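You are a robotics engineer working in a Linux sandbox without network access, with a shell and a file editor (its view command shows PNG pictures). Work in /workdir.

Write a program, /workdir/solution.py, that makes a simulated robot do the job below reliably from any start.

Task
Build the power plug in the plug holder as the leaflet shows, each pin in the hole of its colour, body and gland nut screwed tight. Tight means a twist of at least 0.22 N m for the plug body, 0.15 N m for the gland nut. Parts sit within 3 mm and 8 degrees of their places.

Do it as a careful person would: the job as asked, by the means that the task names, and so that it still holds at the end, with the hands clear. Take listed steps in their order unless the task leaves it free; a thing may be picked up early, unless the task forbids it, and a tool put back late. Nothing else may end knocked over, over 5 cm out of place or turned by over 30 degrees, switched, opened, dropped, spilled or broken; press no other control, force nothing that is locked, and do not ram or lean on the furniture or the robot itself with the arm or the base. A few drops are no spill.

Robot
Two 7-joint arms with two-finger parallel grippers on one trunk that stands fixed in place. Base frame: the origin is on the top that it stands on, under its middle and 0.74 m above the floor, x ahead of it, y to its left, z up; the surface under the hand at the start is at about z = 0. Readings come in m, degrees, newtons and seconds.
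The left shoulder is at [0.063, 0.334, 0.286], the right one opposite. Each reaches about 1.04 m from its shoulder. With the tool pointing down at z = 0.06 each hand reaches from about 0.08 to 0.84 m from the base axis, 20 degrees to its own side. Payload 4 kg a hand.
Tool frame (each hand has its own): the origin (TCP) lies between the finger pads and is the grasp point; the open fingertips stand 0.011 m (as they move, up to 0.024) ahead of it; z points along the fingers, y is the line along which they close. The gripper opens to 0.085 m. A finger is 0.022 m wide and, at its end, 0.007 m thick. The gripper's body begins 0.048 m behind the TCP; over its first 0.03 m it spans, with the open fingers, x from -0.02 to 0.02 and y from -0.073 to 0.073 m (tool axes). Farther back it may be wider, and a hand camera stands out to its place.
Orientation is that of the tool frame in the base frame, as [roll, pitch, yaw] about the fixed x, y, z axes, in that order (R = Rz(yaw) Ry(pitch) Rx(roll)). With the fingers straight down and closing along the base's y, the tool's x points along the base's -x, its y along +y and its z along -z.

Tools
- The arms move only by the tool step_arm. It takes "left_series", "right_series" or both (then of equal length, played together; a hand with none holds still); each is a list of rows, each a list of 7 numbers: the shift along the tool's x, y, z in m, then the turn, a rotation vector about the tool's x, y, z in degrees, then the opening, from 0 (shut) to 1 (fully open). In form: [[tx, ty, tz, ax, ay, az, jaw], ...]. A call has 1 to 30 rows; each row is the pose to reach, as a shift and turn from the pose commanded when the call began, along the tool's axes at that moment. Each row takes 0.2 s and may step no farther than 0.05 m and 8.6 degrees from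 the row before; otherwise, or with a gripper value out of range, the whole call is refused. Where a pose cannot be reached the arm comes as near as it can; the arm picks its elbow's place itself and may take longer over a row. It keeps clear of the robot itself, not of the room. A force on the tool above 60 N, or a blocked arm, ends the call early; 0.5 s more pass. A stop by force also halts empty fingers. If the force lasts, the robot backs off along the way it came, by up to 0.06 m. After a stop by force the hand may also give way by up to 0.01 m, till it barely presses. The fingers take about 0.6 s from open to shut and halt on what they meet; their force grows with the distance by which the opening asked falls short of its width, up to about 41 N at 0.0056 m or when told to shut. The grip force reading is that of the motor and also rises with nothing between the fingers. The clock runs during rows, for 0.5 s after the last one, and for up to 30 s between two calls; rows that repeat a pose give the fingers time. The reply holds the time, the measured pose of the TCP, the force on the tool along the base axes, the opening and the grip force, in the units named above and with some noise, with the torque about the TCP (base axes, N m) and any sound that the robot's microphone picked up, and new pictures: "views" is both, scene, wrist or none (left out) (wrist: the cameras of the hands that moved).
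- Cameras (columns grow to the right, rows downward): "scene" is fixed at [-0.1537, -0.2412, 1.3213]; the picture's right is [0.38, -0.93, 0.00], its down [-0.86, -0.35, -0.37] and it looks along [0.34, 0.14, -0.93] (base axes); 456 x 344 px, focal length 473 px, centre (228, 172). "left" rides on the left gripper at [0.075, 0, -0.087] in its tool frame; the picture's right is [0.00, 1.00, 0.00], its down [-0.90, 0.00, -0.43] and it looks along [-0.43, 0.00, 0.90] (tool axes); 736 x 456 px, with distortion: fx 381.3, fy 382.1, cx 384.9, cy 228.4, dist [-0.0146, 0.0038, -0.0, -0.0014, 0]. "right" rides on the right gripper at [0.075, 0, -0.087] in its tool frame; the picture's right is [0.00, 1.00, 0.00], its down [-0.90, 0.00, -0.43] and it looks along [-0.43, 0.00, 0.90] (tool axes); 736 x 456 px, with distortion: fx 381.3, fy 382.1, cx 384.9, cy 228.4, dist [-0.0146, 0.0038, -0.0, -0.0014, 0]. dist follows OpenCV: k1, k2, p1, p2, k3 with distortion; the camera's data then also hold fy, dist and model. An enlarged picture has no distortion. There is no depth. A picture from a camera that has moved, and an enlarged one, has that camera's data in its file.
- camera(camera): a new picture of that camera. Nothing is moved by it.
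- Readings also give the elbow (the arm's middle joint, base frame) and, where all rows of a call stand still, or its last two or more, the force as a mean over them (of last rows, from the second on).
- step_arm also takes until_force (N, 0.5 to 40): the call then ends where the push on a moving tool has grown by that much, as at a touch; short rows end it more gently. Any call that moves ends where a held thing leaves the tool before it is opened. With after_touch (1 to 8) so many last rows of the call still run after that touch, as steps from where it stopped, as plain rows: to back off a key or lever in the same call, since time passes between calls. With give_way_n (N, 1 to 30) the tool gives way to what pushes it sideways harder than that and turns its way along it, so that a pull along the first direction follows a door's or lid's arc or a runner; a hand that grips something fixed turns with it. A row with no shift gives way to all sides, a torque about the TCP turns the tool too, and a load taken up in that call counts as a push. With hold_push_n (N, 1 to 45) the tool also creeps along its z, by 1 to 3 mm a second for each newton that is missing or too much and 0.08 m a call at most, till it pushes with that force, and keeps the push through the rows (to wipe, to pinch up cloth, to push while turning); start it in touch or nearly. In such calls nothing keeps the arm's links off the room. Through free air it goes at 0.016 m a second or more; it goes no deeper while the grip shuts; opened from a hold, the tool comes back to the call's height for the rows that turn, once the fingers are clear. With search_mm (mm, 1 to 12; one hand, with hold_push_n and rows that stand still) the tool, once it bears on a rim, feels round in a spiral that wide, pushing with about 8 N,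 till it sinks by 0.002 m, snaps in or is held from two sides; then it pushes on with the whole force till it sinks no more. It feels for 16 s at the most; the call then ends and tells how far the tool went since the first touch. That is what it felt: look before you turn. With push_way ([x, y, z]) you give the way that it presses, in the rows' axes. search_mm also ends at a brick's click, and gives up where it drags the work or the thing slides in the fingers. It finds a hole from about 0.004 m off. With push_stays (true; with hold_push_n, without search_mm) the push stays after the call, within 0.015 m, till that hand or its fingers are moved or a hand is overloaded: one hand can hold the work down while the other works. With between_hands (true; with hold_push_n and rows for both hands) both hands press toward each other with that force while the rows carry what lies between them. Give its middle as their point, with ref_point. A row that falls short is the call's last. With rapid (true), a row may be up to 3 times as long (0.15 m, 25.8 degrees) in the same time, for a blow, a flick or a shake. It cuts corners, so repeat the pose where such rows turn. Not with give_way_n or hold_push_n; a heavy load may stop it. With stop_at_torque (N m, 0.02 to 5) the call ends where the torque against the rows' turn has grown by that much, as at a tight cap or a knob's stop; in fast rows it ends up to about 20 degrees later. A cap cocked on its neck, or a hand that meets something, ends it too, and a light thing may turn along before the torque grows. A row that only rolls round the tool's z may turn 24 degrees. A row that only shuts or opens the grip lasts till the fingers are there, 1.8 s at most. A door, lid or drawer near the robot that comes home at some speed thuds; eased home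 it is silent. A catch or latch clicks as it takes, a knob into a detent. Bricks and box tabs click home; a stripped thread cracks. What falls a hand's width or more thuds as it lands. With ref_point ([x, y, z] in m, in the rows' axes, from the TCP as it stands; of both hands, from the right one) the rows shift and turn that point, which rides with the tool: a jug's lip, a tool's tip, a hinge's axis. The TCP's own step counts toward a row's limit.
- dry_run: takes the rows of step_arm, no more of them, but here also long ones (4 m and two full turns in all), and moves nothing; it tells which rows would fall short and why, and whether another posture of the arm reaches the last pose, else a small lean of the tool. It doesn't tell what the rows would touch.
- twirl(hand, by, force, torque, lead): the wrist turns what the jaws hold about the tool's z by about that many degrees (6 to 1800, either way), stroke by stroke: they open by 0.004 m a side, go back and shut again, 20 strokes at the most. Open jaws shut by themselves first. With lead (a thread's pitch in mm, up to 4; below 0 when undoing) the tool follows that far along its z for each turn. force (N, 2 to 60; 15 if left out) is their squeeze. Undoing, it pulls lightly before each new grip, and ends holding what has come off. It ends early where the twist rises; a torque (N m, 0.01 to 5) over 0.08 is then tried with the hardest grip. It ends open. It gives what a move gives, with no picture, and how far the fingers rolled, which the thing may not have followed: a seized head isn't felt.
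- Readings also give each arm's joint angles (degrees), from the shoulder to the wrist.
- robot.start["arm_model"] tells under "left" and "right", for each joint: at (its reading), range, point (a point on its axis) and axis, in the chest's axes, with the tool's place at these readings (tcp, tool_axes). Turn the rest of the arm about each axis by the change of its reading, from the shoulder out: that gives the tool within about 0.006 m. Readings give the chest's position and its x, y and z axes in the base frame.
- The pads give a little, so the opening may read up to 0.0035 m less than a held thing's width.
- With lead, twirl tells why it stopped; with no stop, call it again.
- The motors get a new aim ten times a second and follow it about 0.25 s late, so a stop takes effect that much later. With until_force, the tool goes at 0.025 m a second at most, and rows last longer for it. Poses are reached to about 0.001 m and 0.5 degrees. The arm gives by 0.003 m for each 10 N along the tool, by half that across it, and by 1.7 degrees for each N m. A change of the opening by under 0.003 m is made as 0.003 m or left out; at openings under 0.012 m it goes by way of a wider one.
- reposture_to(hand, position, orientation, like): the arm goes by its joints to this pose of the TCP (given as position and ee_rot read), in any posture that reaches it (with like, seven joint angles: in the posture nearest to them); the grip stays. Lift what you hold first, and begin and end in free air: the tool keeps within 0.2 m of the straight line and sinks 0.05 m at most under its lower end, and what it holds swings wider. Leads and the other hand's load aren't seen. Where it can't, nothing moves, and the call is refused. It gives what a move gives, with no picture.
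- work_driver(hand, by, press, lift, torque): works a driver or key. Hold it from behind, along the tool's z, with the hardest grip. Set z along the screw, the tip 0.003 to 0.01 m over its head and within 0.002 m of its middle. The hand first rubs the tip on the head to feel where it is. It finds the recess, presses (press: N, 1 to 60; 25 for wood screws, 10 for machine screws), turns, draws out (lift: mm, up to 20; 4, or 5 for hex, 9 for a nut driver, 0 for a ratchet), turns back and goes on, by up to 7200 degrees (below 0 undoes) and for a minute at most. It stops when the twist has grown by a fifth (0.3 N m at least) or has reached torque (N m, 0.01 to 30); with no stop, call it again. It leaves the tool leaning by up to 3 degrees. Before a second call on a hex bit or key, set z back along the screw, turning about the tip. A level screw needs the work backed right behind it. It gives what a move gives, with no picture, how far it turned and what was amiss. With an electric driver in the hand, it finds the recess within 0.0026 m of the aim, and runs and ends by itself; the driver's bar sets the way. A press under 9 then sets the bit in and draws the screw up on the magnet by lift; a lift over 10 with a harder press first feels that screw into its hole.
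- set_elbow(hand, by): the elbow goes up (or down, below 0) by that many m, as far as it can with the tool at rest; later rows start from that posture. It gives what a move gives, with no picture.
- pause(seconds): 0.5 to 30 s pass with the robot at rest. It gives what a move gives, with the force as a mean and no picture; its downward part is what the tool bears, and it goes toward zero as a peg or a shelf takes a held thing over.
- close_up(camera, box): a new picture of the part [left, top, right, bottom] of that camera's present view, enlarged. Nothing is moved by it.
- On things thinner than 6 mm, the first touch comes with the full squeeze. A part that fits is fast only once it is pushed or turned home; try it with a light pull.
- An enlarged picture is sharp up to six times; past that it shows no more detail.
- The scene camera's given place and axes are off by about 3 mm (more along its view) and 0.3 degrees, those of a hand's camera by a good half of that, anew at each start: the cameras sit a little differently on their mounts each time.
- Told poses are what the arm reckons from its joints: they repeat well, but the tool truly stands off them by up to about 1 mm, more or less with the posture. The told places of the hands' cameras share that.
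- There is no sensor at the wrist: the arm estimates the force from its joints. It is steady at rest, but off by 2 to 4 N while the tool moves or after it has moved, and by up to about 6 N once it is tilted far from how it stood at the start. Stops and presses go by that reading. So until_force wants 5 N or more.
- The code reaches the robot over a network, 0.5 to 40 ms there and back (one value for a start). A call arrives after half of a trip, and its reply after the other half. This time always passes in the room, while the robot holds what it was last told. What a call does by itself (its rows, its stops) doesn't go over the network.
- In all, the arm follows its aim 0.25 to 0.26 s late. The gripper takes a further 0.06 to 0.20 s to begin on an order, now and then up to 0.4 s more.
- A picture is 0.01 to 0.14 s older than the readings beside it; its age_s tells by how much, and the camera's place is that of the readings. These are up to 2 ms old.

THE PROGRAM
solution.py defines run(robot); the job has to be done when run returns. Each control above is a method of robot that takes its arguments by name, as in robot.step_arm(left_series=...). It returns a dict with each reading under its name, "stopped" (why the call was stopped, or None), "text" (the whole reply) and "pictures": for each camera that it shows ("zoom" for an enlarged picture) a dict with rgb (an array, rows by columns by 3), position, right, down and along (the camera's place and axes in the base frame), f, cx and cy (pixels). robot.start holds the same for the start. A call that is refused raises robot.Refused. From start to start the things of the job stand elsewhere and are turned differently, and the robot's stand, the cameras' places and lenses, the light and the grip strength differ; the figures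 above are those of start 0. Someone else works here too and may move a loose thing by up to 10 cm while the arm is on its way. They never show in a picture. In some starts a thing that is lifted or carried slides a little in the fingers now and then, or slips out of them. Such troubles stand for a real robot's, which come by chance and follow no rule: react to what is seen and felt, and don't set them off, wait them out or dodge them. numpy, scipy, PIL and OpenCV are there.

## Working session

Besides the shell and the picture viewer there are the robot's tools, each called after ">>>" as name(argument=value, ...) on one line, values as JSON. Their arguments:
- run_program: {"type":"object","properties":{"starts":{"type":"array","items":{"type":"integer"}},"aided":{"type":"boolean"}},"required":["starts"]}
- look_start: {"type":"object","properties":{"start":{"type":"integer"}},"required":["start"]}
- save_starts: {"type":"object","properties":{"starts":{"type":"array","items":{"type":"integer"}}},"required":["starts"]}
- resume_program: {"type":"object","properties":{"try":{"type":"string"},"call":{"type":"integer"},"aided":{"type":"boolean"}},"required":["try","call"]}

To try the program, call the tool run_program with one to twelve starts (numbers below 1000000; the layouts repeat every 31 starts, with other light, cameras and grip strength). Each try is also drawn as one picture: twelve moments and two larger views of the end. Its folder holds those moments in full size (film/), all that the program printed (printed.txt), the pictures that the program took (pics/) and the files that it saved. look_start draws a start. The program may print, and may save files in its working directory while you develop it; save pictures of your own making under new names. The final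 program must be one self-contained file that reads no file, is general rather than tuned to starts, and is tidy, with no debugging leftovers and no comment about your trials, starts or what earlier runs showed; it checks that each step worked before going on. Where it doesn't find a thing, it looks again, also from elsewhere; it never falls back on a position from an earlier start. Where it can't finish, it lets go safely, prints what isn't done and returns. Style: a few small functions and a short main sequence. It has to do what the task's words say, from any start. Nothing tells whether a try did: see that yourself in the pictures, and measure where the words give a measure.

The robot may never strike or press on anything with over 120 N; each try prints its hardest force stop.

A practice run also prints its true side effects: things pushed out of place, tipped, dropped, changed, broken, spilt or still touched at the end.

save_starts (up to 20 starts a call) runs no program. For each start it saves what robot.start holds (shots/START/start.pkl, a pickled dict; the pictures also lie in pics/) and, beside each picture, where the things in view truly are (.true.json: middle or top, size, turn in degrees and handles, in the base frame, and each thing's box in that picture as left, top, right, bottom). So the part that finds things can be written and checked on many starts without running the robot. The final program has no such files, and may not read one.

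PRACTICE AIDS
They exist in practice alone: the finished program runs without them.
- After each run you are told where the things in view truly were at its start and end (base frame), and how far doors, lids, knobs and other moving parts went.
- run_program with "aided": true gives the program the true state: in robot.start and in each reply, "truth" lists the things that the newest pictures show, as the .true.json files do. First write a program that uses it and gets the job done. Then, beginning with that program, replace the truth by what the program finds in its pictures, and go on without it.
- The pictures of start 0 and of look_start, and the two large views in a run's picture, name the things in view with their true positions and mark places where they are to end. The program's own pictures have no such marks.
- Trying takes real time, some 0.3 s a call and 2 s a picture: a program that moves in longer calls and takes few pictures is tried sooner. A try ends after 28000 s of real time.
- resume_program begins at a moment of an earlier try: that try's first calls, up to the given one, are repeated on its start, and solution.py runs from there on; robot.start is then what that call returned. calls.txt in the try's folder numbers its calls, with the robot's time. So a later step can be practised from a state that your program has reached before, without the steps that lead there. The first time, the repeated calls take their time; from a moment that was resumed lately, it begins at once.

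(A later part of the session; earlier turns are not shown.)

```bash
cd /workdir && cat src/6_hand.py
```

```text
# ---------------------------------------------------------------- a hand

@dataclass
class Way:
    """Tool poses in a straight run, the last of which a hand can travel to in the given posture."""
    hand: "Hand"
    poses: np.ndarray
    posture: np.ndarray
    cost: float


class Hand:
    CAMERA = frame((0.075, 0, -0.0873)) @ turn("zy", [90, -25.47])
    PARKED = np.radians([48, -27, -43, 49, 72, 108, -31])  # drawn back above its own base

    def __init__(self, robot, side, bench):
        self.robot, self.side, self.bench, self.reply = robot, side, bench, robot.start
        self.arm = Arm(robot.start["arm_model"][side], np.array(robot.start["chest position"]))
        bench.feet.append(self.arm.base)
        self.lens = Camera(robot.start["pictures"][side], np.eye(4))
        self.aim, self.jaw = self.pose, Fingers.OPEN
        self.mount, self.mount_score = self.CAMERA, 0.3
        self.other = self.way = self.held = self.grasp = None
        self.parked = self.still = False
        self.barred, self.unreached = [], []  # tool poses and postures that are not to be planned again
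        self.trail = [self.PARKED]  # the postures by which it came here
        self.chance = np.random.default_rng(0)

    pose = property(lambda self: frame(self.reading("position")) @ turn("xyz", self.reading("ee_rot")))
    posture = property(lambda self: np.radians(self.reading("joint angles")))
    opening = property(lambda self: self.reading("opening"))
    fingers = property(lambda self: [(Fingers(self.opening), self.pose)])

    def reading(self, name):
        return self.reply[f"{self.side}_{name}"]

    def astray(self):
        return np.linalg.norm((self.pose - self.aim)[:3, 3])

    # ------------------------------------------------------------ clearance

    def balls(self, posture):
        """Balls that cover the whole arm."""
        *links, tools = self.arm.links(posture[None])
        return np.vstack([self.arm.column, *(link[0] for link in links), carry_balls(tools[0], Fingers(0.085).balls()[-16:])])

    def gaps(self, postures, balls, other, ignore=()):
        """The arm's distances from the other arm, from itself and from the room; and the tool's from the room."""
        upper, fore, wrist, tools = self.arm.links(postures)
        tool, arm = carry_balls(tools, balls), np.concatenate([upper[:, 2:], fore, wrist], 1)
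        front = np.concatenate([wrist, tool], 1)
        own = np.minimum(ball_gap(front, self.arm.column), ball_gap(front[:, 2:], upper))
        apart = ball_gap(np.concatenate([arm, tool], 1), other) - 0.02
        return np.c_[apart, own, self.bench.gap(arm)], self.bench.gap(tool, ignore)

    def ways(self, runs, openings, ignore=()):
        """The best way along each run of tool poses, or None where the arm can't follow it or has no room."""
        runs, ways = np.asarray(runs), [None] * len(runs)
        if not ways:
            return ways
        if len(runs) > 300:
            return self.ways(runs[:300], openings, ignore) + self.ways(runs[300:], openings, ignore)
        balls = np.vstack([Fingers(opening).balls() for opening in openings])
        roomy = self.bench.gap(carry_balls(runs, balls), ignore).min((1, 2)) > 0
        for pose in self.barred:
            roomy &= np.abs(runs[:, 0] - pose).max((1, 2)) > 0.05
        which = np.repeat(np.flatnonzero(roomy), 5)
        if not len(which):
            return ways
        postures, costs = self.arm.guesses(runs[roomy, 0], 5), np.zeros(len(which))
        other = self.other.balls(self.PARKED)
        for step in range(runs.shape[1]):
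            postures, good = self.arm.solve(runs[which, step], postures)
            arm, tool = self.gaps(postures, balls, other, ignore)
            tight = np.c_[arm, tool + np.where(balls[:, 3] < 0.01, 0.01, 0)].min(1)
            slack = np.minimum(postures - self.arm.low, self.arm.high - postures).min(1)
            costs = np.maximum(costs, 2 * np.maximum(1 - tight / 0.02, 0) + np.maximum(1 - slack / 0.15, 0))
            for posture in self.unreached:
                good &= np.abs(postures - posture)[:, :4].max(1) > 0.3
            good &= (arm[:, 0] > -0.012) & (arm[:, 1:].min(1) > 0.002)
            which, postures, costs = which[good], postures[good], costs[good]
            if not len(which):
                return ways
        costs += 0.5 * np.abs(postures[:, 2]) + 0.04 * np.abs(postures - self.posture).sum(1)
        for best in np.argsort(-costs):
            ways[which[best]] = Way(self, runs[which[best]], postures[best], costs[best])
        return ways

    def loaded(self):
        """Balls that cover the hand and what it holds, in the tool frame."""
        load = carry(inv(self.grasp), self.held.shape.hull[::3]) if self.held else np.zeros((0, 3))
        return np.vstack([Fingers(self.opening).balls(), np.insert(load, 3, 0.003, axis=1)])

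    def clearances(self, postures):
        return np.hstack(self.gaps(postures, self.loaded(), self.other.balls(self.other.posture), [self.held]))

    def keeps_clear(self, postures, margin):
        """Whether all of the arm keeps the margin on the path, or near its ends only gains room."""
        gaps = self.clearances(postures)
        leaving, arriving = np.maximum.accumulate(gaps), np.maximum.accumulate(gaps[::-1])[::-1]
        return (gaps > np.minimum(margin, np.minimum(leaving, arriving) - 0.003)).all()

    def glide(self, way):
        """Tool poses that lead to the way over whatever stands between; a held part stays as low as it can. Or None."""
        postures, balls = np.linspace(self.posture, way.posture, 41), self.loaded()
        tools = self.arm.forward(postures)[2]
        tools[[0, -1]] = self.aim, way.poses[-1]
        detour = self.bench.detour(tools[:, :2, 3], self.held) if self.held else 0
        for bend, margin in itertools.product((1, 0.5, 0) if self.held else [0], (0.02, 0.006)):
            path = tools.copy()
            path[:, :2, 3] += bend * detour
            run = np.cumsum([0, *np.linalg.norm(np.diff(path[:, :2, 3], axis=0), axis=1)])
            heights, left = path[:, 2, 3], np.arange(len(path))
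            heights[1:-1] = 0 if self.held else np.linspace(*heights[[0, -1]], len(path))[1:-1]
            while len(left) and heights.max() < 0.6:
                left = left[self.bench.gap(carry_balls(path[left], balls), [self.held]).min(1) < margin]
                heights[left] += 0.008
            heights[:] = np.max(heights - 1.2 * np.abs(run - run[:, None]), 1)
            solved, good = self.arm.solve(path, postures)
            if not len(left) and good.all() and np.abs(np.diff(solved, axis=0)).max() < 0.5 and self.keeps_clear(solved, 0.005):
                return [*path, way.poses[-1]]
        return None

    def route(self, goal):
        """Postures that lead clear of everything from here to the goal."""
        ends = np.array([self.posture, goal])
        raised = [self.arm.solve(lift(height) @ self.arm.forward(ends)[2], ends)[0] for height in (0.06, 0.14, 0.25)]
        straight = np.linspace(*ends, 21)
        tightest = straight[self.clearances(straight).min(1).argmin()]
        middles = np.vstack([straight[::10], 3 * [tightest], np.c_[ends[:, 0], 2 * [self.PARKED[1:]]]])
        scatter = middles + np.linspace(0.1, 0.7, 40)[:, None, None] * self.chance.normal(size=(40, *middles.shape))
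        vias = np.clip(np.vstack([*raised, *scatter]), self.arm.low + 0.1, self.arm.high - 0.1)
        vias = vias[self.arm.forward(vias)[2][:, 2, 3] > 0.16]
        room = self.clearances(vias).min(1)
        for margin in (0.025, 0.008, 0):
            nodes = np.vstack([ends, self.trail[-8:], vias[room > margin + 0.01]])
            chain = shortest_chain(nodes * [3, 3, 2, 2, 1, 1, 0.5], lambda leg: self.keeps_clear(between(*nodes[leg], 0.04), margin))
            if chain:
                return nodes[chain]
        self.unreached.append(goal)
        raise Trouble(f"no clear route for the {self.side} arm")

    # ------------------------------------------------------------ moving

    def call(self, tool, **arguments):
        try:
            self.reply = getattr(self.robot, tool)(**arguments)
        except self.robot.Refused as refusal:
            raise Refusal(f"{tool} was refused: {refusal}") from None
        stopped, self.still = self.reply["stopped"], tool == "pause"
        if stopped:
            self.aim = self.pose
        if self.held and not self.held.fills(self.opening):
            part, self.held = self.held, None
            part.slip(self.pose[:3, 3])
            raise Trouble(f"the {part.name} slipped out of the fingers")
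        return stopped

    def step(self, poses, **options):
        rows = [[*change[:3, 3], *rotvec(change), self.jaw / Fingers.OPEN] for change in inv(self.aim) @ poses]
        self.aim = poses[-1]
        return self.call("step_arm", views="none", **{f"{self.side}_series": rows}, **options)

    def move(self, *goals, step=0.04, rest=0, **options):
        """Go straight from goal to goal, and rest for so many rows. Tells whether the tool got there."""
        poses = np.array([*paced(np.array([self.aim, *goals]), step), *rest * goals[-1:]])
        for leg in np.array_split(poses, 1 + len(poses) // 23):
            if self.step(leg, **options) or self.astray() > 0.008:
                self.aim = self.pose
                return False
        return True

    def feel_in(self, width):
        """Feel round so many mm wide, bearing down lightly, till the held part sinks into its place."""
        self.step(np.array(2 * [self.aim]), hold_push_n=10, search_mm=width, push_way=(-self.aim[2, :3]).tolist())
        self.aim = self.pose

    def grip(self, opening):
        if self.jaw != min(opening, Fingers.OPEN):
            self.jaw = min(opening, Fingers.OPEN)
            self.move(self.aim, rest=1)

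    def let_go(self, opening):
        self.held = None
        self.grip(opening)

    def repose(self, posture, tool):
        """Go to the tool pose by the joints, or else along the path that the tool would take. Tells whether it got there."""
        angles = Rotation.from_matrix(tool[:3, :3]).as_euler("xyz", degrees=True)
        try:
            stopped = self.call("reposture_to", hand=self.side, position=tool[:3, 3].tolist(), orientation=angles.tolist(),
                                like=np.degrees(posture).tolist())
        except Refusal:
            return self.move(*self.arm.forward(between(self.posture, posture, 0.05))[2][1:-1], tool, step=0.025)
        self.aim = self.pose if stopped else tool
        return not stopped

    def follow(self, corners, goal=None):
        """Go through the postures, in stages so short that the tool keeps to that path."""
        stages = np.vstack([np.linspace(a, b, 2 + int(np.abs(b - a)[:6].max() / 0.9))[1:] for a, b in itertools.pairwise(corners)])
        tools = self.arm.forward(stages)[2]
        self.trail.extend(corners)
        if goal is not None:
            tools[-1] = goal
        if not all(map(self.repose, stages, tools)):
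            raise Trouble(f"the {self.side} arm was stopped on its way")

    def park(self):
        if not self.parked:
            self.follow(self.route(self.PARKED))
            self.parked = True

    def travel(self, way):
        """Go to the outer end of the way. A way that can't be reached is not planned again."""
        self.other.park()
        if not self.held:
            self.grip(Fingers.OPEN)
        path = None if self.parked else self.glide(way)
        self.parked, self.way = False, way
        try:
            if not (path and self.move(*path, step=0.025 if self.held else 0.045)):
                self.follow(self.route(way.posture), way.poses[-1])
        except Trouble:
            self.barred.append(way.poses[0])
            raise

    # ------------------------------------------------------------ looking

    def camera(self, tool):
        return self.lens.but(pose=tool @ self.mount)

    def settle(self):
        """Come to rest, and reckon from the measured pose if the aim has strayed from it."""
        if not self.still:
            self.call("pause", seconds=0.5)
        if self.astray() > 0.0015:
            self.aim = self.pose

    def glance(self):
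        """The whole picture of the hand's camera. With the fingers open, it also tells how the camera sits."""
        self.settle()
        view = View(self.robot.camera(camera=self.side)["pictures"][self.side], self.CAMERA)
        if self.opening > Fingers.OPEN - 0.001:
            score, motion = fit(view, [(Bare(Fingers(Fingers.OPEN)), np.eye(4))], view.pose, [1.5, 1.5, 2, 0.12, 0.12, 0.12])
            if score > self.mount_score:
                self.mount, self.mount_score = inv(motion) @ self.CAMERA, score
        return view.but(pose=self.pose @ self.mount)

    def look(self, shape, pose, margin=0.008):
        """An enlarged picture of a shape."""
        self.settle()
        camera = self.camera(self.pose)
        pixels, margin = camera.pixels(carry(pose, shape.hull)), 1000 * margin / camera.pixel_size(pose[:3, 3])
        corner = np.clip(pixels.min(0) - margin, 0, camera.size - 40)
        box = np.r_[corner, np.clip(pixels.max(0) + margin, corner + 40, camera.size)].astype(int).tolist()
        return View(self.robot.close_up(camera=self.side, box=box)["pictures"]["zoom"], camera.pose)
```

```bash
cd /workdir && cat src/1_geometry.py src/2_shapes.py src/3_vision.py
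```

```text
"""Builds the power plug in its holder.

Every part is a turned shape of known outline. The hand cameras find the parts by colour and silhouette, and
measure them by fitting their edges. Each part is measured again in the fingers, together with the plug below it,
just before it goes in, and once more after it was let go.
"""
import copy
import heapq
import itertools
import warnings
from dataclasses import dataclass
from functools import cached_property

import cv2
import numpy as np
from scipy.ndimage import binary_dilation, binary_fill_holes, binary_opening, distance_transform_edt, label
from scipy.optimize import linear_sum_assignment
from scipy.spatial import KDTree
from scipy.spatial.transform import Rotation, Slerp

inv = np.linalg.inv
warnings.filterwarnings("ignore", "Gimbal lock")


class Trouble(Exception):
    """A step did not work out."""


class Refusal(Trouble):
    """The robot would not make a move."""


# ---------------------------------------------------------------- poses

def frame(position=(0, 0, 0), rotation=np.eye(3)):
    pose = np.eye(4)
    pose[:3, :3], pose[:3, 3] = rotation, position
    return pose


def turn(axes, degrees):
    return frame(rotation=Rotation.from_euler(axes, degrees, degrees=True).as_matrix())


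def lift(z):
    return frame((0, 0, z))


def pointing(yaw, lean):
    """Fingers down with the camera towards -x, leant about the closing line, then turned about the vertical."""
    return turn("yz", [180 - lean, yaw])


def carry(pose, points):
    return np.asarray(points) @ pose[:3, :3].T + pose[:3, 3]


def nudge(six, pivot=np.eye(4)):
    """The motion by a shift and a rotation vector, both in the axes of the pivot."""
    return pivot @ frame(six[:3], Rotation.from_rotvec(six[3:]).as_matrix()) @ inv(pivot)


def rotvec(pose):
    return Rotation.from_matrix(pose[..., :3, :3]).as_rotvec(degrees=True)


def tilt(pose):
    return np.degrees(np.arccos(np.clip(pose[2, 2], -1, 1)))


def heading(pose):
    return np.degrees(np.arctan2(pose[1, 0] - pose[0, 1], pose[0, 0] + pose[1, 1]))


def paced(poses, step):
    """Poses along the chain of the given ones, after its first, no more than the step and 8 degrees apart."""
    points, spins = poses[:, :3, 3], Rotation.from_matrix(poses[:, :3, :3])
    angles = np.degrees((spins[:-1].inv() * spins[1:]).magnitude())
    times = np.cumsum([0, *np.maximum(np.linalg.norm(np.diff(points, axis=0), axis=1) / step, angles / 8) + 1e-6])
    ticks = np.linspace(0, times[-1], int(np.ceil(times[-1])) + 1)[1:]
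    points = np.transpose([np.interp(ticks, times, values) for values in points.T])
    return np.array([frame(point, spin) for point, spin in zip(points, Slerp(times, spins)(ticks).as_matrix())])


def between(a, b, step):
    """Postures from one to the other, in which no joint turns by more than the step."""
    return np.linspace(a, b, 2 + int(np.abs(b - a).max() / step))


def shortest_chain(points, passable):
    """The numbers of the points that lead from the first to the second by passable legs, or None."""
    lengths = 0.3 + np.linalg.norm(points - points[:, None], axis=2)
    lengths[1, 1], queue, reached, tries = 0, [(0, 0, [0, 0])], set(), 0
    while queue and tries < 400:
        _, length, chain = heapq.heappop(queue)
        tries += chain[-1] not in reached
        if chain[-1] not in reached and passable(chain[-2:]):
            if chain[-1] == 1:
                return chain[1:]
            reached.add(chain[-1])
            for point, leg in enumerate(lengths[chain[-1]]):
                heapq.heappush(queue, (length + leg + 1.5 * lengths[point, 1], length + leg, chain + [point]))
    return None


def wrap(angle, period=360):
    return (angle + period / 2) % period - period / 2


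# ---------------------------------------------------------------- the parts' shapes (mm, z up, keys towards +x)

def circle(r, z, x=0.0, y=0.0):
    """A circle as short pieces of edge."""
    angles = np.linspace(0, 2 * np.pi, int(np.clip(3 * r, 14, 60)), endpoint=False)[:, None] + [-0.01, 0.01]
    return np.stack([x + r * np.cos(angles), y + r * np.sin(angles), z + 0 * angles], -1)


def line(*corners):
    """A chain of lines as short pieces of edge."""
    pieces = []
    for a, b in itertools.pairwise(np.array(corners, float)):
        length = np.linalg.norm(b - a)
        count = int(np.clip(length / 1.2, 2, 24))
        pieces.append(a + (b - a) * ((np.arange(count)[:, None] + 0.5) / count + np.array([-0.1, 0.1]) / length)[..., None])
    return np.concatenate(pieces)


def mirrored(*corners):
    return np.concatenate([line(*corners), line(*corners) * [1, -1, 1]])


class Shape:
    """A turned shape.

    outline: its section as (radius, height); corners given as lists show no rim.
    blocks: what it takes up, as (half length, half width, rounding, bottom, top).
    marks: further edges.  slot: half width and bottom of a cut through the wall."""

    def __init__(self, outline, blocks, marks=(), slot=(0, 0)):
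        self.outline, self.blocks, self.slot = np.array(outline, float), np.array(blocks) / 1000, slot
        self.radius, self.height = self.blocks[:, 2].max(), self.blocks[:, 4].max()
        section = cv2.fillPoly(np.zeros((1000, 700), np.uint8), [np.int32(10 * self.outline + [0, 50])], 1)
        self.section = cv2.erode(section, np.ones((5, 5)))
        rims = [circle(*corner) for corner in outline if isinstance(corner, tuple)]
        self.fixed = np.concatenate([*(rim[~self.in_slot(rim[:, 0])] for rim in rims), *marks])
        rounds = circle(7, 0)[:, 0] / 7
        self.hulls = [np.vstack([r * rounds + np.sign(rounds) * [a, b, 0] + [0, 0, z] for z in ends]) for a, b, r, *ends in self.blocks]
        self.hull = np.vstack(self.hulls)

    def in_slot(self, mm):
        return (mm[..., 0] > 0) & (np.abs(mm[..., 1]) < self.slot[0]) & (mm[..., 2] > self.slot[1])

    def holds(self, points):
        mm = 1000 * points
        row = np.clip(10 * mm[..., 2] + 50.5, 0, 999).astype(int)
        column = np.clip(10 * np.hypot(mm[..., 0], mm[..., 1]) + 0.5, 0, 699).astype(int)
        return (self.section[row, column] > 0) & ~self.in_slot(mm)

    def edges(self, eye):
        """Its rims and marks, and its flanks as they show from the eye, in m."""
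        pieces = [self.fixed]
        away, bearing = 1000 * np.hypot(eye[0], eye[1]) + 1e-6, np.arctan2(eye[1], eye[0])
        for (r0, z0), (r1, z1) in itertools.pairwise(self.outline):
            cosine = (r0 + (r1 - r0) / (z1 - z0) * (1000 * eye[2] - z0)) / away if z1 - z0 > 2 else 1
            for angle in bearing + np.arccos(cosine) * np.array([-1, 1]) if abs(cosine) < 0.9 else ():
                pieces.append(line(*[(r * np.cos(angle), r * np.sin(angle), z) for r, z in ((r0, z0), (r1, z1))]))
        return np.concatenate(pieces) / 1000


class Rack(Shape):
    def holds(self, points):
        return block_gap(points, self.blocks[-1]) < -0.0003


class Pin(Shape):
    def __init__(self, shaft, length):
        head = [(6.7, -21), (6.7, -18.6), (5.5, -18.6), (5.5, -2), (4.05, 0), (2.75, 0)]
        super().__init__([[0, 0], [shaft / 2, 0], [shaft, 2], [shaft, length - 21], *((r, length + z) for r, z in head),
                          [2.75, length - 8], [0, length - 8]],
                         [(0, 0, shaft, 0, length - 21), (0, 0, 6.7, length - 21, length - 18), (0, 0, 5.5, length - 18, length)],
                         marks=4 * [circle(shaft, 0.75 * shaft)])  # the tip tells most about how a held pin has swung


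class Fingers:
    """The fingers at an opening, in the tool frame (m)."""
    OPEN = 0.085

    def __init__(self, opening):
        self.half = opening / 2
        self.tip = np.sqrt(0.0565 ** 2 - (self.half - 0.0058) ** 2) - 0.0323

    def holds(self, points):
        x, y, back = np.abs(points[..., 0]), np.abs(points[..., 1]) - self.half, self.tip - points[..., 2]
        pad = (x < 0.0115) & (y > 0) & (y < np.where(back > 0.005, 0.014, 0.0075)) & (back > -0.0005)
        return pad | ((x < 0.02) & (back > 0.04) & (y > np.interp(points[..., 2], [-0.05, -0.02], [-self.half, 0])))

    def edges(self, eye):
        """The edges of the pads when fully open, as the hand's own camera sees them."""
        return np.concatenate([mirrored((11, 49.1, 5), (11, 49.1, -26.8), (11, 43.94, -26.8)),
                               mirrored((11, 43.94, 5), (11, 43.94, -26.8), (-11, 43.94, -26.8)),
                               mirrored((-11, 42.66, -26.8), (-11, 42.66, 5)),
                               mirrored((-6, 42.66, 10.6), (6, 42.66, 10.6)),
                               mirrored((10, 43.7, 8.5), (10, 48.1, 8.5))]) / 1000

    def balls(self):
        """Balls (x, y, z, radius) that cover the hand, with a margin."""
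        half, tip = self.half, self.tip
        side = [(x, half + y, tip - back, 0.0015) for x in (-0.0105, 0, 0.0105)
                for y, back in ((0.0005, 0.0015), (0.0065, 0.0015), (0.012, 0.008))]
        side += [(x, half + 0.007, tip - back, 0.008) for x in (-0.005, 0.005) for back in (0.016, 0.03)]
        side += [(0, half + 0.018, tip - 0.05, 0.023), (0, 0.6 * half + 0.032, -0.055, 0.022),
                 (0, 0.056, -0.075, 0.023), (0.05, 0.026, -0.146, 0.034)]
        middle = [(0, 0, -0.088, 0.042), (0, 0, -0.122, 0.048), (0.08, 0, -0.097, 0.027), (0.052, 0, -0.11, 0.02)]
        return np.array(side + [(x, -y, z, r) for x, y, z, r in side] + middle)


class Bare:
    """Only the edges of a shape: it hides nothing."""

    def __init__(self, shape):
        self.edges = shape.edges

    def holds(self, points):
        return np.zeros(points.shape[:-1], bool)


HOLES = [(15.15 * np.cos(a), 15.15 * np.sin(a)) for a in np.radians(72 * np.arange(5))]  # in the order of the colours
PIN_COLOURS = {"green": (25, 140, 55), "brown": (125, 70, 30), "black": (30, 32, 32), "grey": (140, 145, 148), "blue": (20, 85, 190)}
SOCKETS = [frame((0, 0.038 * place, 0.0065)) for place in range(-2, 3)]

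HOLDER = Shape([[29.85, 10], [38.2, 10], (38.2, 35), (30.9, 35), (29.85, 30.6), (29.85, 10)],
               [(44, 50, 6, 0, 10), (0, 0, 38.2, 0, 35)],
               [mirrored((44, 56, 10), (-44, 56, 10)), mirrored((50, 50, 10), (50, 0, 10)),
                mirrored((-50, 50, 10), (-50, 0, 10)), mirrored((36.9, 9.8, 35), (29.9, 7.9, 35)),
                mirrored((38.3, 0, 10), (38.3, 6.9, 10), (48.25, 6.9, 10), (48.25, 0, 10)),
                *(circle(4, 11.8, x, y) for x in (-40, 40) for y in (-46, 46))], slot=(10.5, 0))
RACK = Rack([[0, 0]], [(17, 112, 0, 0, 4), (13.5, 95, 0, 0, 36)], [mirrored((13.5, 0, 36), (13.5, 95, 36), (-13.5, 95, 36), (-13.5, 0, 36))])
SHELL = Shape([(24.9, 0), (28.8, 0), [28.8, 39], [29.55, 40.5], (29.55, 47), (25.7, 47), (25.7, 63.3), (25, 64), (23.8, 64),
               (23.1, 63.2), (23.1, 44), (20, 44), [20, 41], [24.9, 41]],
              [(0, 0, 29.5, 0, 47), (0, 0, 25.7, 0, 64)],
              [mirrored((24.9, 6.5, 47), (24.9, 6.5, 63.3), (22.4, 6.2, 63.9), (22.2, 6.2, 47))], slot=(7, 47.5))
CARRIER = Shape([[0, 0], [21.4, 0], (22.55, 1.2), (22.55, 30), [0, 30]], [(0, 0, 22.5, 0, 30)],
                [*(circle(7.08, 30, *hole) for hole in HOLES), circle(5.55, 30, *HOLES[0]),
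                 *(circle(4.53, 30, *hole) for hole in HOLES[1:]), circle(4.3, 0, *HOLES[0]),
                 *(circle(3.3, 0, *hole) for hole in HOLES[1:]), mirrored((22, 5.35, 30), (24.8, 5.35, 30), (24.8, 0, 30))])
PIN, EARTH_PIN = Pin(2.75, 83), Pin(3.8, 85)
RETAINER = Shape([[0, 0], (24.25, 0.2), (24.25, 11.6), [0, 11.6]], [(0, 0, 24.2, 0, 12)],
                 [circle(5.95, 11.4, *hole) for hole in HOLES])
RING = Shape([(26.1, 0.2), (29.45, 0.2), (29.45, 7.6), (26.1, 7.6)], [(0, 0, 29.5, 0, 8)])
BODY = Shape([(26.8, 0), (29.4, 0), (29.4, 42), (18.7, 62.5), [18.7, 64.5], [17.2, 64.5], (17.2, 78.8), (14.6, 78.8), [14.6, 60],
              [26.8, 40]], [(0, 0, 29.5, 0, 42), (0, 0, 24.5, 0, 52), (0, 0, 19.5, 0, 63), (0, 0, 17.3, 0, 79)])
CAGE = Shape([(11.85, 0), (14.1, 0), (14.1, 23.4), [13.4, 24], (12.9, 24), (11.85, 23)], [(0, 0, 14.1, 0, 24)])
GROMMET = Shape([[7, 0], [10.7, 0], (11.35, 0.7), [11.35, 16], (13.45, 16), (13.45, 24.3), [12.4, 25], [7.8, 25], (7.05, 24.2)],
                [(0, 0, 11.4, 0, 16), (0, 0, 13.5, 16, 25)])
NUT = Shape([[18, 0], (22.5, 0), (22.5, 28.4), (20.1, 33), (8.92, 33), (8.92, 28.5), [18, 28.5]], [(0, 0, 22.5, 0, 33)])
# ---------------------------------------------------------------- measuring by edges

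class Camera:
    """A pinhole camera with the lens of the picture."""

    def __init__(self, picture, pose):
        self.lens = np.array([[picture["f"], 0, picture["cx"]], [0, picture.get("fy", picture["f"]), picture["cy"]], [0, 0, 1.0]])
        self.lens[:2, 2] -= 0.5
        self.size, self.pose = np.array(picture["rgb"].shape[1::-1]), pose

    eye = property(lambda self: self.pose[:3, 3])

    def but(self, **changes):
        changed = copy.copy(self)
        vars(changed).update(changes)
        return changed

    def pixels(self, points):
        seen = (np.asarray(points) - self.eye) @ self.pose[:3, :3] @ self.lens.T
        return seen[..., :2] / np.maximum(seen[..., 2:], 1e-6)

    def at_height(self, pixels, z):
        rays = np.insert(np.asarray(pixels, float), 2, 1, axis=-1) @ inv(self.lens).T @ self.pose[:3, :3].T
        return self.eye + rays * ((z - self.eye[2]) / rays[..., 2:])

    def pixel_size(self, point):
        """In mm, at the point."""
        return 1000 * (point - self.eye) @ self.pose[:3, 2] / self.lens[0, 0]

    def shows(self, pixels, border=2):
        return ((pixels >= border) & (pixels < self.size - border)).all(-1)


class View(Camera):
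    """A picture together with its camera."""

    def __init__(self, picture, pose):
        super().__init__(picture, pose)
        self.rgb = np.ascontiguousarray(picture["rgb"])
        if "dist" in picture:
            self.rgb = cv2.undistort(self.rgb, self.lens, np.array(picture["dist"], float))
        tone = cv2.GaussianBlur(np.sqrt(self.rgb.astype(np.float32) / 255 + 0.01), (0, 0), 0.8)
        self.slopes = [cv2.Sobel(tone, cv2.CV_32F, i, 1 - i, scale=1 / 8) for i in (1, 0)]

    @cached_property
    def masks(self):
        """Where the picture shows the mat, and where each colour of the parts."""
        smooth = cv2.GaussianBlur(self.rgb.astype(np.float32) / 255, (0, 0), 0.5)
        hue, saturation, value = cv2.split(cv2.cvtColor(smooth, cv2.COLOR_RGB2HSV))
        teal = (hue > 138) & (hue < 182) & (saturation > 0.4) & (value > 0.15)
        tint, rich, bright = np.percentile([hue[teal], saturation[teal], value[teal]], 60, axis=1) if teal.any() else (160, 0.6, 0.5)
        pale, dark = saturation < 0.58 * rich, value < 0.5 * bright
        mat = (np.abs(hue - tint) < 15) & ~pale & (value > 0.3 * bright)
        masks = {"mat": mat, "any": ~mat, "light": pale & ~dark, "black": dark, "yellow": ~pale & ~dark & (hue > 17) & (hue < 90),
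                 "red": binary_dilation(~pale & (value > 0.3 * bright) & (np.abs(wrap(hue + 3)) < 20))}
        return {name: mask.astype(np.float32) for name, mask in masks.items()}

    @cached_property
    def maps(self):
        """At half size, how clearly an edge runs in each of twelve directions."""
        du, dv = (cv2.resize(slope, None, fx=0.5, fy=0.5, interpolation=cv2.INTER_AREA) for slope in self.slopes)
        power = [np.linalg.norm(du * np.cos(a) + dv * np.sin(a), axis=2) for a in np.arange(12) * np.pi / 12]
        clear = [np.maximum(power[i] - power[i - 6], 0) for i in range(12)]
        return np.stack([cv2.GaussianBlur(c / (c + 0.015), (0, 0), 1.0) for c in clear])

    def contrast(self, edges, offsets):
        """How sharply the colour changes across the edges, and not along them, so many pixels beside them."""
        pixels, normals = (values[:, None] for values in traces(self, edges))
        du, dv = (sample(slope, pixels + offsets[:, None] * normals) for slope in self.slopes)
        across = np.linalg.norm(du * normals[..., :1] + dv * normals[..., 1:], axis=-1)
        along = np.linalg.norm(dv * normals[..., :1] - du * normals[..., 1:], axis=-1)
        return np.maximum(across - along, 0)


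def sample(image, pixels):
    grid = pixels.reshape(-1, pixels.shape[-2], 2).astype(np.float32)
    return cv2.remap(image, grid, None, cv2.INTER_LINEAR).reshape(pixels.shape[:-1] + image.shape[2:])


def visible_edges(view, pieces, hiding=()):
    """The edges of the (shape, pose) pieces that neither they nor the hiding ones cover."""
    edges = np.concatenate([carry(pose, shape.edges(carry(inv(pose), view.eye))) for shape, pose in pieces])
    edges = edges[view.shows(view.pixels(edges[:, 0]))]
    rays = view.eye - edges[:, 0]
    steps = np.r_[0.0004:0.004:0.0006, 0.004:np.linalg.norm(rays, axis=1).max(initial=0) - 0.04:0.0016][:, None, None]
    probes = edges[:, 0] + steps * rays / np.linalg.norm(rays, axis=1, keepdims=True)
    free = np.ones(len(edges), bool)
    for shape, pose in [*pieces, *hiding]:
        free &= ~shape.holds(carry(inv(pose), probes)).any(0)
    return edges[free]


def traces(view, edges):
    """Where the edges lie in the picture, and their normals there."""
    ends = view.pixels(edges)
    normals = (ends[:, 1] - ends[:, 0])[:, ::-1] * [1, -1]
    return ends.mean(1), normals / (np.linalg.norm(normals, axis=1, keepdims=True) + 1e-9)


def sway(view, points, pivot):
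    """How the points move in the picture with each of the six motions about the pivot."""
    return np.stack([view.pixels(carry(nudge(six, pivot), points)) - view.pixels(points) for six in 1e-5 * np.eye(6)], -1) / 1e-5


def best_shift(view, edges, pivot, spread):
    """The motion, within the spread, whose shift in the picture lays the edges on most contrast."""
    pixels, normals = traces(view, edges)
    gain = sway(view, edges[:, 0], pivot).mean(0) * spread
    cover = gain @ gain.T + np.eye(2)
    wide, high = np.minimum(1.5 * np.sqrt(np.diag(cover)), 100).astype(int)
    maps = np.pad(view.maps, ((0, 0), (high, high + 1), (wide, wide + 1)))
    kinds = np.round(np.arctan2(normals[:, 1], normals[:, 0]) * 12 / np.pi).astype(int) % 12
    corners = np.round((pixels - 0.5) / 2).astype(int)
    votes = sum(maps[kind, v:v + 2 * high + 1, u:u + 2 * wide + 1] for kind, (u, v) in zip(kinds, corners))
    shifts = 2.0 * np.stack(np.meshgrid(np.arange(-wide, wide + 1), np.arange(-high, high + 1)), -1)
    votes = votes * (1 - 0.02 * np.sum(shifts @ inv(cover) * shifts, -1))
    return spread * (gain.T @ np.linalg.solve(cover, shifts.reshape(-1, 2)[votes.argmax()]))


def fit(view, pieces, pivot, spread, hiding=()):
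    """The share of the pieces' edges that the picture shows, and the motion that lays them there.

    The spread holds the doubt about the pose, in mm and degrees along the axes of the pivot."""
    spread, six = np.r_[np.array(spread[:3]) / 1000, np.radians(spread[3:])], np.zeros(6)
    for width in (None, 6, 4, 2.5, 1.5):
        edges = visible_edges(view, [(shape, nudge(six, pivot) @ pose) for shape, pose in pieces], hiding)
        if len(edges) < 20:
            return 0.0, np.eye(4)
        if width is None:
            six = best_shift(view, edges, pivot, spread * [1, 1, 1, 0, 0, 0])
            continue
        gain = np.einsum("ni,nij->nj", traces(view, edges)[1], sway(view, edges[:, 0], pivot)) * spread
        offsets, step = np.linspace(-3 * width, 3 * width, 31), np.zeros(6)
        contrast = view.contrast(edges, offsets)
        for _ in range(6):
            near = contrast ** 2 * np.exp(-0.5 * ((offsets - (gain @ step)[:, None]) / width) ** 2) + 1e-12
            weight = near.max(1) / (near.max(1) + 0.015 ** 2) / width ** 2
            pull = gain.T @ (weight * (near @ offsets) / near.sum(1)) - 4 * six / (spread + 1e-12)
            step = np.linalg.solve(gain.T * weight @ gain + 4 * np.eye(6), pull)
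        six = six + step * spread
    peak = contrast[:, 12:19].max(1)
    return np.mean(peak / (peak + 0.01) * (peak >= 0.8 * contrast[:, 5:26].max(1))), nudge(six, pivot)


def measure(view, shape, poses, spread, hiding=()):
    """The best score, and its pose, of a shape that is fitted from each of the poses."""
    fits = [fit(view, [(shape, pose)], pose @ lift(shape.height / 2), spread, hiding) for pose in poses]
    return best((score, motion @ pose) for (score, motion), pose in zip(fits, poses))


def likely_spins(view, shape, pose, hiding):
    """The few turns of the pose about its axis at which the picture shows most of the shape's edges."""
    poses = np.array([pose @ turn("z", angle) for angle in range(0, 360, 3)])
    peaks = [view.contrast(visible_edges(view, [(shape, pose)], hiding), np.arange(-4, 5)).max(1) for pose in poses]
    votes = np.array([np.sum(peak / (peak + 0.01) - 0.4) for peak in peaks])
    votes[(votes < np.roll(votes, 1)) | (votes < np.roll(votes, -1))] = -np.inf
    return poses[np.argsort(-votes)[:3]]


def best(results):
    return max(results, key=lambda result: result[0])


def colour_costs(view, patches):
    """How unlike each of the five patches of points is to each pin colour."""
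    seen = np.median(sample(view.rgb, view.pixels(patches)), axis=1)
    known = np.array(list(PIN_COLOURS.values()), float)
    return np.linalg.norm(seen[:, None] / seen.mean() - known / known.mean(), axis=2)
```

```bash
cd /workdir && cat dev/hook.py dev/off.py dev/s.py dev/ed.py; python3 dev/s.py 055_start81 | cut -c1-220 | tail -60
```

```text
# ======== development hooks
import time as _time, traceback as _tb, pickle as _pk
np.set_printoptions(suppress=True, linewidth=220, precision=2)
_LOG = open("log.txt", "w"); _S = dict(t=0, n=0, calls=0, tag="", truth={}, depth=0)
def _log(*a): _LOG.write(f"{_S['t']:6.1f} #{_S['calls']:<3} " + " ".join(str(x) for x in a) + "\n"); _LOG.flush()
def _six(p): return np.r_[p[:3, 3] * 1000, rotvec(p)].round(1)
_print = print
def print(*a): _log("PRINT", *a); _print(*a)
class _Spy:
    def __init__(s, r): s.r = r; s.start = r.start; s.Refused = r.Refused; _S["o"] = r.start
    def __getattr__(s, name):
        def f(**k):
            try: o = getattr(s.r, name)(**k)
            except s.r.Refused as e:
                h = k.get("hand")
                if name == "reposture_to": _log("REFUSED", h, "from", _S["o"][h + "_joint angles"], _S["o"][h + "_position"], "to", np.round(k["like"]).tolist(), np.round(k["position"], 3).tolist(), "other", np.round(_S["o"][{"left": "right", "right": "left"}[h] + "_joint angles"]).tolist())
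                raise
            if "left_position" in o: _S["o"] = o
            _S["calls"] += 1; _S["t"] = o.get("time", _S["t"])
            tr = o.get("truth") or []
            for t in (tr["things"] if isinstance(tr, dict) else tr): _S["truth"][t["name"]] = t
            h = k.get("hand") or ("left" if "left_series" in k else "right")
            if o.get("stopped") or name == "twirl": _log("  ", name, "STOP", (o["stopped"] or "").replace("the force on the tool changed by as much as was asked", "until_force").split("; the commanded")[0][:110], np.array(o[h + "_ft_force"]), "z", o[h + "_position"][2], [l for l in o["text"].split("\n") if "rolled" in l or "strokes" in l])
            for l in o.get("text", "").split("\n"):
                if l.startswith("sound"): _log("  ", l)
            return o
        return f
def _true(name):
    key = name.replace(" pin", " contact pin")
    t = [t for n, t in _S["truth"].items() if n.endswith(key)]
    return f"true {np.array(t[0]['centre']) * 1000} yaw {wrap(t[0]['yaw'] - 90):.0f} tilt {t[0]['tilt']}" if t else ""
_fit = fit
def fit(view, pieces, pivot, spread, hiding=()):
    score, motion = _fit(view, pieces, pivot, spread, hiding)
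    _S.setdefault("fits", []).append((score, view, [(s, motion @ p) for s, p in pieces], hiding, _six(inv(pivot) @ motion @ pivot)))
    return score, motion
def _draw(name):
    fits = _S.pop("fits", []); out = []
    for view in {id(f[1]): f[1] for f in fits}.values():
        mine = [f for f in fits if f[1] is view]; f = max(mine, key=lambda f: f[0])
        im = view.rgb[:, :, ::-1].copy()
        for u in view.pixels(visible_edges(view, f[2], f[3]).mean(1)): cv2.circle(im, tuple(np.int32(u * 8)), 6, (255, 255, 0), -1, cv2.LINE_AA, 3)
        _S["n"] += 1; cv2.imwrite(f"o{_S['n']:03d}_{name.replace(' ', '_')}.jpg", im[::-1, ::-1], [1, 85])
        out.append(f"o{_S['n']} {[round(float(m[0]), 2) for m in mine]} {f[4]}")
    return " | ".join(out)
def _wrap(cls, name, tell):
    old = getattr(cls, name)
    def new(self, *a, **k):
        t0 = _time.process_time()
        try: r = old(self, *a, **k)
        except Trouble as e:
            _log(name, "TROUBLE", e, _draw(name)); raise
        _log(name, *tell(self, r, *a), f"[{_time.process_time() - t0:.1f}s]"); return r
    setattr(cls, name, new)
def _way(w): return f"{w.hand.side} lean {lean_of(w.poses[0]):.0f} yaw {np.degrees(np.arctan2(w.poses[0][1,1], w.poses[0][0,1])) - 90:.0f} cost {w.cost:.2f} at {w.poses[0][:3,3]*1000}"
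_wrap(Job, "search", lambda j, r, things, *a: [len(r), *(f"{t.name} {(t.centre*1000).round()} tilt {tilt(t.pose):.0f};" if t.pose is not None else t.name + " NONE" for t in things), _true(things[0].name), _draw("glance")[:0], [(h.mount[:3,3]*1000-[75,0,-87.3]).round(1).tolist() for h in j.hands]])
_wrap(Job, "read_rack", lambda j, r: [_draw("rack"), [(p.name[:5], round(p.pose[1, 3] * 1000)) for p in j.parts if p.is_pin]])
_wrap(Job, "plan", lambda j, w, p: [p.name, w and _way(w)])
_wrap(Job, "sight", lambda j, r, h, p, *a: [p.name, r, _draw("sight_" + p.name), (p.centre * 1000).round(1), f"yaw {heading(p.pose):.1f} tilt {tilt(p.pose):.0f}", _true(p.name)])
_wrap(Job, "sight_held", lambda j, r, h, p: [p.name, _draw("held_" + p.name), _way(h.way), h.opening])
_wrap(Job, "sight_stack", lambda j, r, *a: [_draw("stack")])
def _absent(j, p, r):
    if not r or p is j.parts[-1] or (p.thread and not p.tight): return ""
    n = j.parts[j.parts.index(p) + 1]; f = _S["fits"][-1]; keep = list(_S["fits"])
    sc = measure(f[1], n.shape, [n.place], [1, 1, 3, 1, 1, 0.01], list(f[3]) + [(p.shape, p.pose)])[0]; _S["fits"] = keep
    def tint(q, pose, hid):
        px = f[1].pixels(visible_edges(f[1], [(q.shape, pose)], hid)[:, 0]); m = cv2.dilate(f[1].masks[q.colour], np.ones((9, 9)))
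        return sample(m, px).mean() if len(px) else -1
    return f"tint {tint(p, p.pose, f[3]):.2f} absent {n.name[:5]} {sc:.2f} tint {tint(n, n.place, list(f[3]) + [(p.shape, p.pose)]):.2f}"
_wrap(Job, "check", lambda j, r, p, *a: [p.name, r, _absent(j, p, r), _draw("check_" + p.name), _six(inv(p.place) @ p.pose), _true(p.name)])
_wrap(Job, "press_home", lambda j, r, p: [r, _draw("press")[:0], _say(next(h for h in j.hands if not h.parked), "ring") if _S["truth"] else ""])
_wrap(Job, "shove", lambda j, r, p: [p.name, "to", (p.last_seen * 1000).round(), _way(next(h for h in j.hands if not h.parked).way)])
for _n in ("insert", "set_down", "unhook", "screw"): _wrap(Job, _n, lambda j, r, *a, _n=_n: [_draw(_n)])
_let_go = Hand.let_go
def _lg(h, o): _log("   let_go", h.held.name, "part at", _six(inv(h.held.place) @ h.pose @ inv(h.grasp)), np.array(h.reading("ft_force"))); _let_go(h, o)
Hand.let_go = _lg
_travel = Hand.travel
def _tv(h, way):
    t0, c0 = _S["t"], _S.get("follows", 0)
    try: _travel(h, way)
    finally: _log("   travel", h.side, "JOINTS" if _S.get("follows", 0) > c0 else "glide", h.held.name if h.held else "", f"{_S['t'] - t0:.1f}s", np.degrees(h.posture).round(), "off", np.degrees(h.posture - way.posture).round()[[0, 2, 4, 6]])
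Hand.travel = _tv
_route = Hand.route
def _rt(h, goal):
    if goal is not h.PARKED: _S["follows"] = _S.get("follows", 0) + 1
    return _route(h, goal)
Hand.route = _rt
_move = Hand.move
def _mv(h, *g, **k):
    r = _move(h, *g, **k)
    if not r and not h.reply["stopped"]: _log("SHORT", _six(inv(g[-1]) @ h.pose), h.reply["text"][:200].replace("\n", " "))
    return r
Hand.move = _mv
_feel = Hand.feel_in
def _fl(h, w):
    p = h.pose; _feel(h, w); _log("   FEEL", (h.pose - p)[:3, 3] * 1000, [l for l in h.reply["text"].split("\n") if not l.startswith(("left_", "right_", "time", "chest"))][:3])
Hand.feel_in = _fl
_run = run
def run(robot):
    try: _run(_Spy(robot))
    except Exception: _log(_tb.format_exc()); raise
    _log("END", _time.process_time())
import os as _os
def _dump(job):
    _os.makedirs("st", exist_ok=True)
    keep = lambda o, names: {n: getattr(o, n) for n in names if hasattr(o, n)}
    _pk.dump(dict(things={t.name: keep(t, ("pose", "last_seen", "fell", "upset", "verified", "on_plug", "tight")) for t in job.bench.things}, stack=[t.name for t in job.stack],
                  bench=keep(job.bench, ("floor", "seen", "mat", "pallor")),
                  hands=[{**keep(h, ("aim", "jaw", "mount", "mount_score", "parked", "grasp")), "held": h.held and h.held.name} for h in job.hands],
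                  start={k: v for k, v in job.hands[0].robot.start.items() if k in ("arm_model", "chest position")},
                  pictures={s: {**p, "rgb": np.zeros(p["rgb"].shape[:2], bool)[:, :, None]} for s, p in job.hands[0].robot.start["pictures"].items()}),
             _gz.open(f"st/{_S['calls']}.pkl", "wb"))
import gzip as _gz
def _before(name):
    old = getattr(Job, name)
    def new(self, *a, **k):
        _dump(self); _log("STATE", name, *[x.name for x in a if hasattr(x, "name")]); return old(self, *a, **k)
    setattr(Job, name, new)
for _n in ("build_in", "unhook", "find_again", "shove"): _before(_n)
def _restore(robot, path):
    d = _pk.load(_gz.open("/workdir/runs/" + path)); spy = _Spy(robot); spy.start = {**robot.start, **d["start"], "pictures": d["pictures"]}
    job = Job(spy); by = {t.name: t for t in job.bench.things}
    for n, v in d["things"].items(): vars(by[n]).update(v)
    job.stack = [by[n] for n in d["stack"]]; vars(job.bench).update(d["bench"]); job.bench.chart()
    for h, v in zip(job.hands, d["hands"]): vars(h).update(v); h.held = by.get(v["held"])
    return job, by
def _say(hand, *names):
    hand.robot.camera(camera=hand.side)
    return " | ".join(n + " " + _true(n)[5:] for n in names)
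import sys, gzip, pickle; sys.path.insert(0, '/workdir/dev')
from full import *
np.set_printoptions(suppress=True, linewidth=200, precision=2)
class R:
    class Refused(Exception): pass
def restore(run, call):
    d = pickle.load(gzip.open(f'/workdir/runs/{run}/st/{call}.pkl')); r = R()
    r.start = {**pickle.load(open(f'/workdir/shots/{int(run.split("start")[1]) % 31}/start.pkl', 'rb')), **d["start"]}
    job = Job(r); by = {t.name: t for t in job.bench.things}
    for n, v in d["things"].items(): vars(by[n]).update(v)
    job.stack = [by[n] for n in d["stack"]]; vars(job.bench).update(d["bench"]); job.bench.chart()
    for h, v in zip(job.hands, d["hands"]): vars(h).update(v); h.held = by.get(v["held"])
    return job, by
def say(w): return w and f"{w.hand.side} lean {lean_of(w.poses[0]):.0f} yaw {yaw_of(w.poses[0]):.0f} cost {w.cost:.2f} at {w.poses[0][:3,3]*1000}"
import json, glob, os
def pics(run, a, b):
    out = []
    for f in sorted(glob.glob(f'/workdir/runs/{run}/pics/*t.png'), key=lambda f: int(os.path.basename(f).split('_')[0])):
        if a <= int(os.path.basename(f).split('_')[0]) <= b:
            j = json.load(open(f[:-3] + 'json')); j['rgb'] = cv2.imread(f)[:, :, ::-1]
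            out.append(View(j, frame(j['position'], Rotation.from_matrix(np.array([j['right'], j['down'], j['along']]).T).as_matrix())))
    return out
import sys,glob,re
for d in sorted(sum((glob.glob(f'runs/{a}*') for a in sys.argv[1:]),[])):
    L=open(d+'/log.txt').read().split('\n'); print('==',d, next((l.split()[0] for l in L if ' END' in l),'NO END'))
    last=None
    for l in L:
        if re.search(r'PRINT|DROP|LOST| shove |set_down|press_home False|REFUSED|SHORT|FEEL|JOINTS \w|Traceback|Error|check (?!ring).* False|sight .* False|sound',l) or ('STOP' in l and 'until_force' not in l and 'twirl' not in l):
            key=l[12:]
            if key!=last: print(l[:200])
            last=key
def sub(path, old, new):
    path = '/workdir/' + path
    s = open(path).read(); assert s.count(old) == 1, (path, old, s.count(old)); open(path, 'w').write(s.replace(old, new))
def between(path, start, end, new):
    path = '/workdir/' + path
    s = open(path).read(); assert s.count(start) == 1, (path, start, s.count(start)); a = s.index(start); b = s.index(end, a + len(start)); open(path, 'w').write(s[:a] + new + s[b:])
J, H, F, R, V, S, G = (f'src/{n}.py' for n in ('7_job', '6_hand', '5_finding', '4_room', '3_vision', '2_shapes', '1_geometry'))
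== runs/055_start81 2135.7
 170.7 #101    step_arm STOP stopped in row 20 (left hand): the held thing left the tool [-0.2 -1.1 -3.1] z 0.1889 []
 170.7 #101 PRINT Trying again: the green pin slipped out of the fingers.
 240.1 #132 sight green pin False o33 [0.15, 0.16, 0.08, 0.09, 0.1, 0.12, 0.1, 0.11, 0.16, 0.11, 0.12, 0.13, 0.11, 0.16, 0.21, 0.16, 0.11, 0.12, 0.09, 0.11, 0.14, 0.14, 0.14, 0.09, 0.1, 0.12, 0.18, 0.
 348.7 #191 PRINT Trying again: the green pin can't be found.
 354.6 #195 PRINT Trying again: the green pin doesn't show on the plug.
 593.1 #305 sight green pin False o70 [0.12, 0.13, 0.21, 0.13, 0.17, 0.19, 0.13, 0.16, 0.26, 0.22, 0.13, 0.14, 0.14, 0.13, 0.14, 0.17, 0.1, 0.15, 0.14, 0.1, 0.16, 0.15, 0.13, 0.15, 0.13, 0.14, 0.1, 0.
 703.7 #362 PRINT Trying again: the green pin can't be found.
 709.7 #366 PRINT Trying again: the green pin doesn't show on the plug.
 774.4 #392 REFUSED right from [129.3, 25.7, -133.0, 49.9, -73.6, 108.2, 41.6] [0.1723, -0.3852, 0.8928] to [48.0, -27.0, -43.0, 49.0, 72.0, 108.0, -31.0] [0.156, -0.303, 0.885] other [48.0, -27.0, -4
 922.1 #460 PRINT Trying again: the green pin can't be found.
 928.3 #464 PRINT Trying again: the green pin doesn't show on the plug.
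1160.1 #579 STATE shove green pin
1160.1 #579 shove TROUBLE neither hand has room there 
1160.1 #579 PRINT Trying again: neither hand has room there.
1278.0 #640 PRINT Trying again: the green pin can't be found.
1283.7 #644 PRINT Trying again: the green pin doesn't show on the plug.
1523.0 #760 PRINT Trying again: the green pin can't be found.
1529.0 #764 PRINT Trying again: the green pin doesn't show on the plug.
1697.8 #844 sight green pin False o181 [0.12, 0.16, 0.16, 0.15, 0.15, 0.17, 0.16, 0.14, 0.21, 0.2, 0.14, 0.15, 0.14, 0.18, 0.17, 0.17, 0.17, 0.17, 0.2, 0.12, 0.18, 0.14, 0.11, 0.11, 0.12, 0.15, 0.12, 
1813.0 #905 PRINT Trying again: the green pin can't be found.
1818.8 #909 PRINT Trying again: the green pin doesn't show on the plug.
2015.1 #1002 sight green pin False o215 [0.14, 0.16, 0.17, 0.16, 0.18, 0.17, 0.13, 0.2, 0.25, 0.21, 0.16, 0.15, 0.15, 0.13, 0.16, 0.16, 0.19, 0.18, 0.17, 0.13, 0.13, 0.16, 0.16, 0.13, 0.12, 0.12, 0.12
2126.1 #1060 PRINT Not done: green pin, brown pin, black pin, grey pin, blue pin, retainer, ring, body, cage, grommet, nut, because the green pin can't be found.
```

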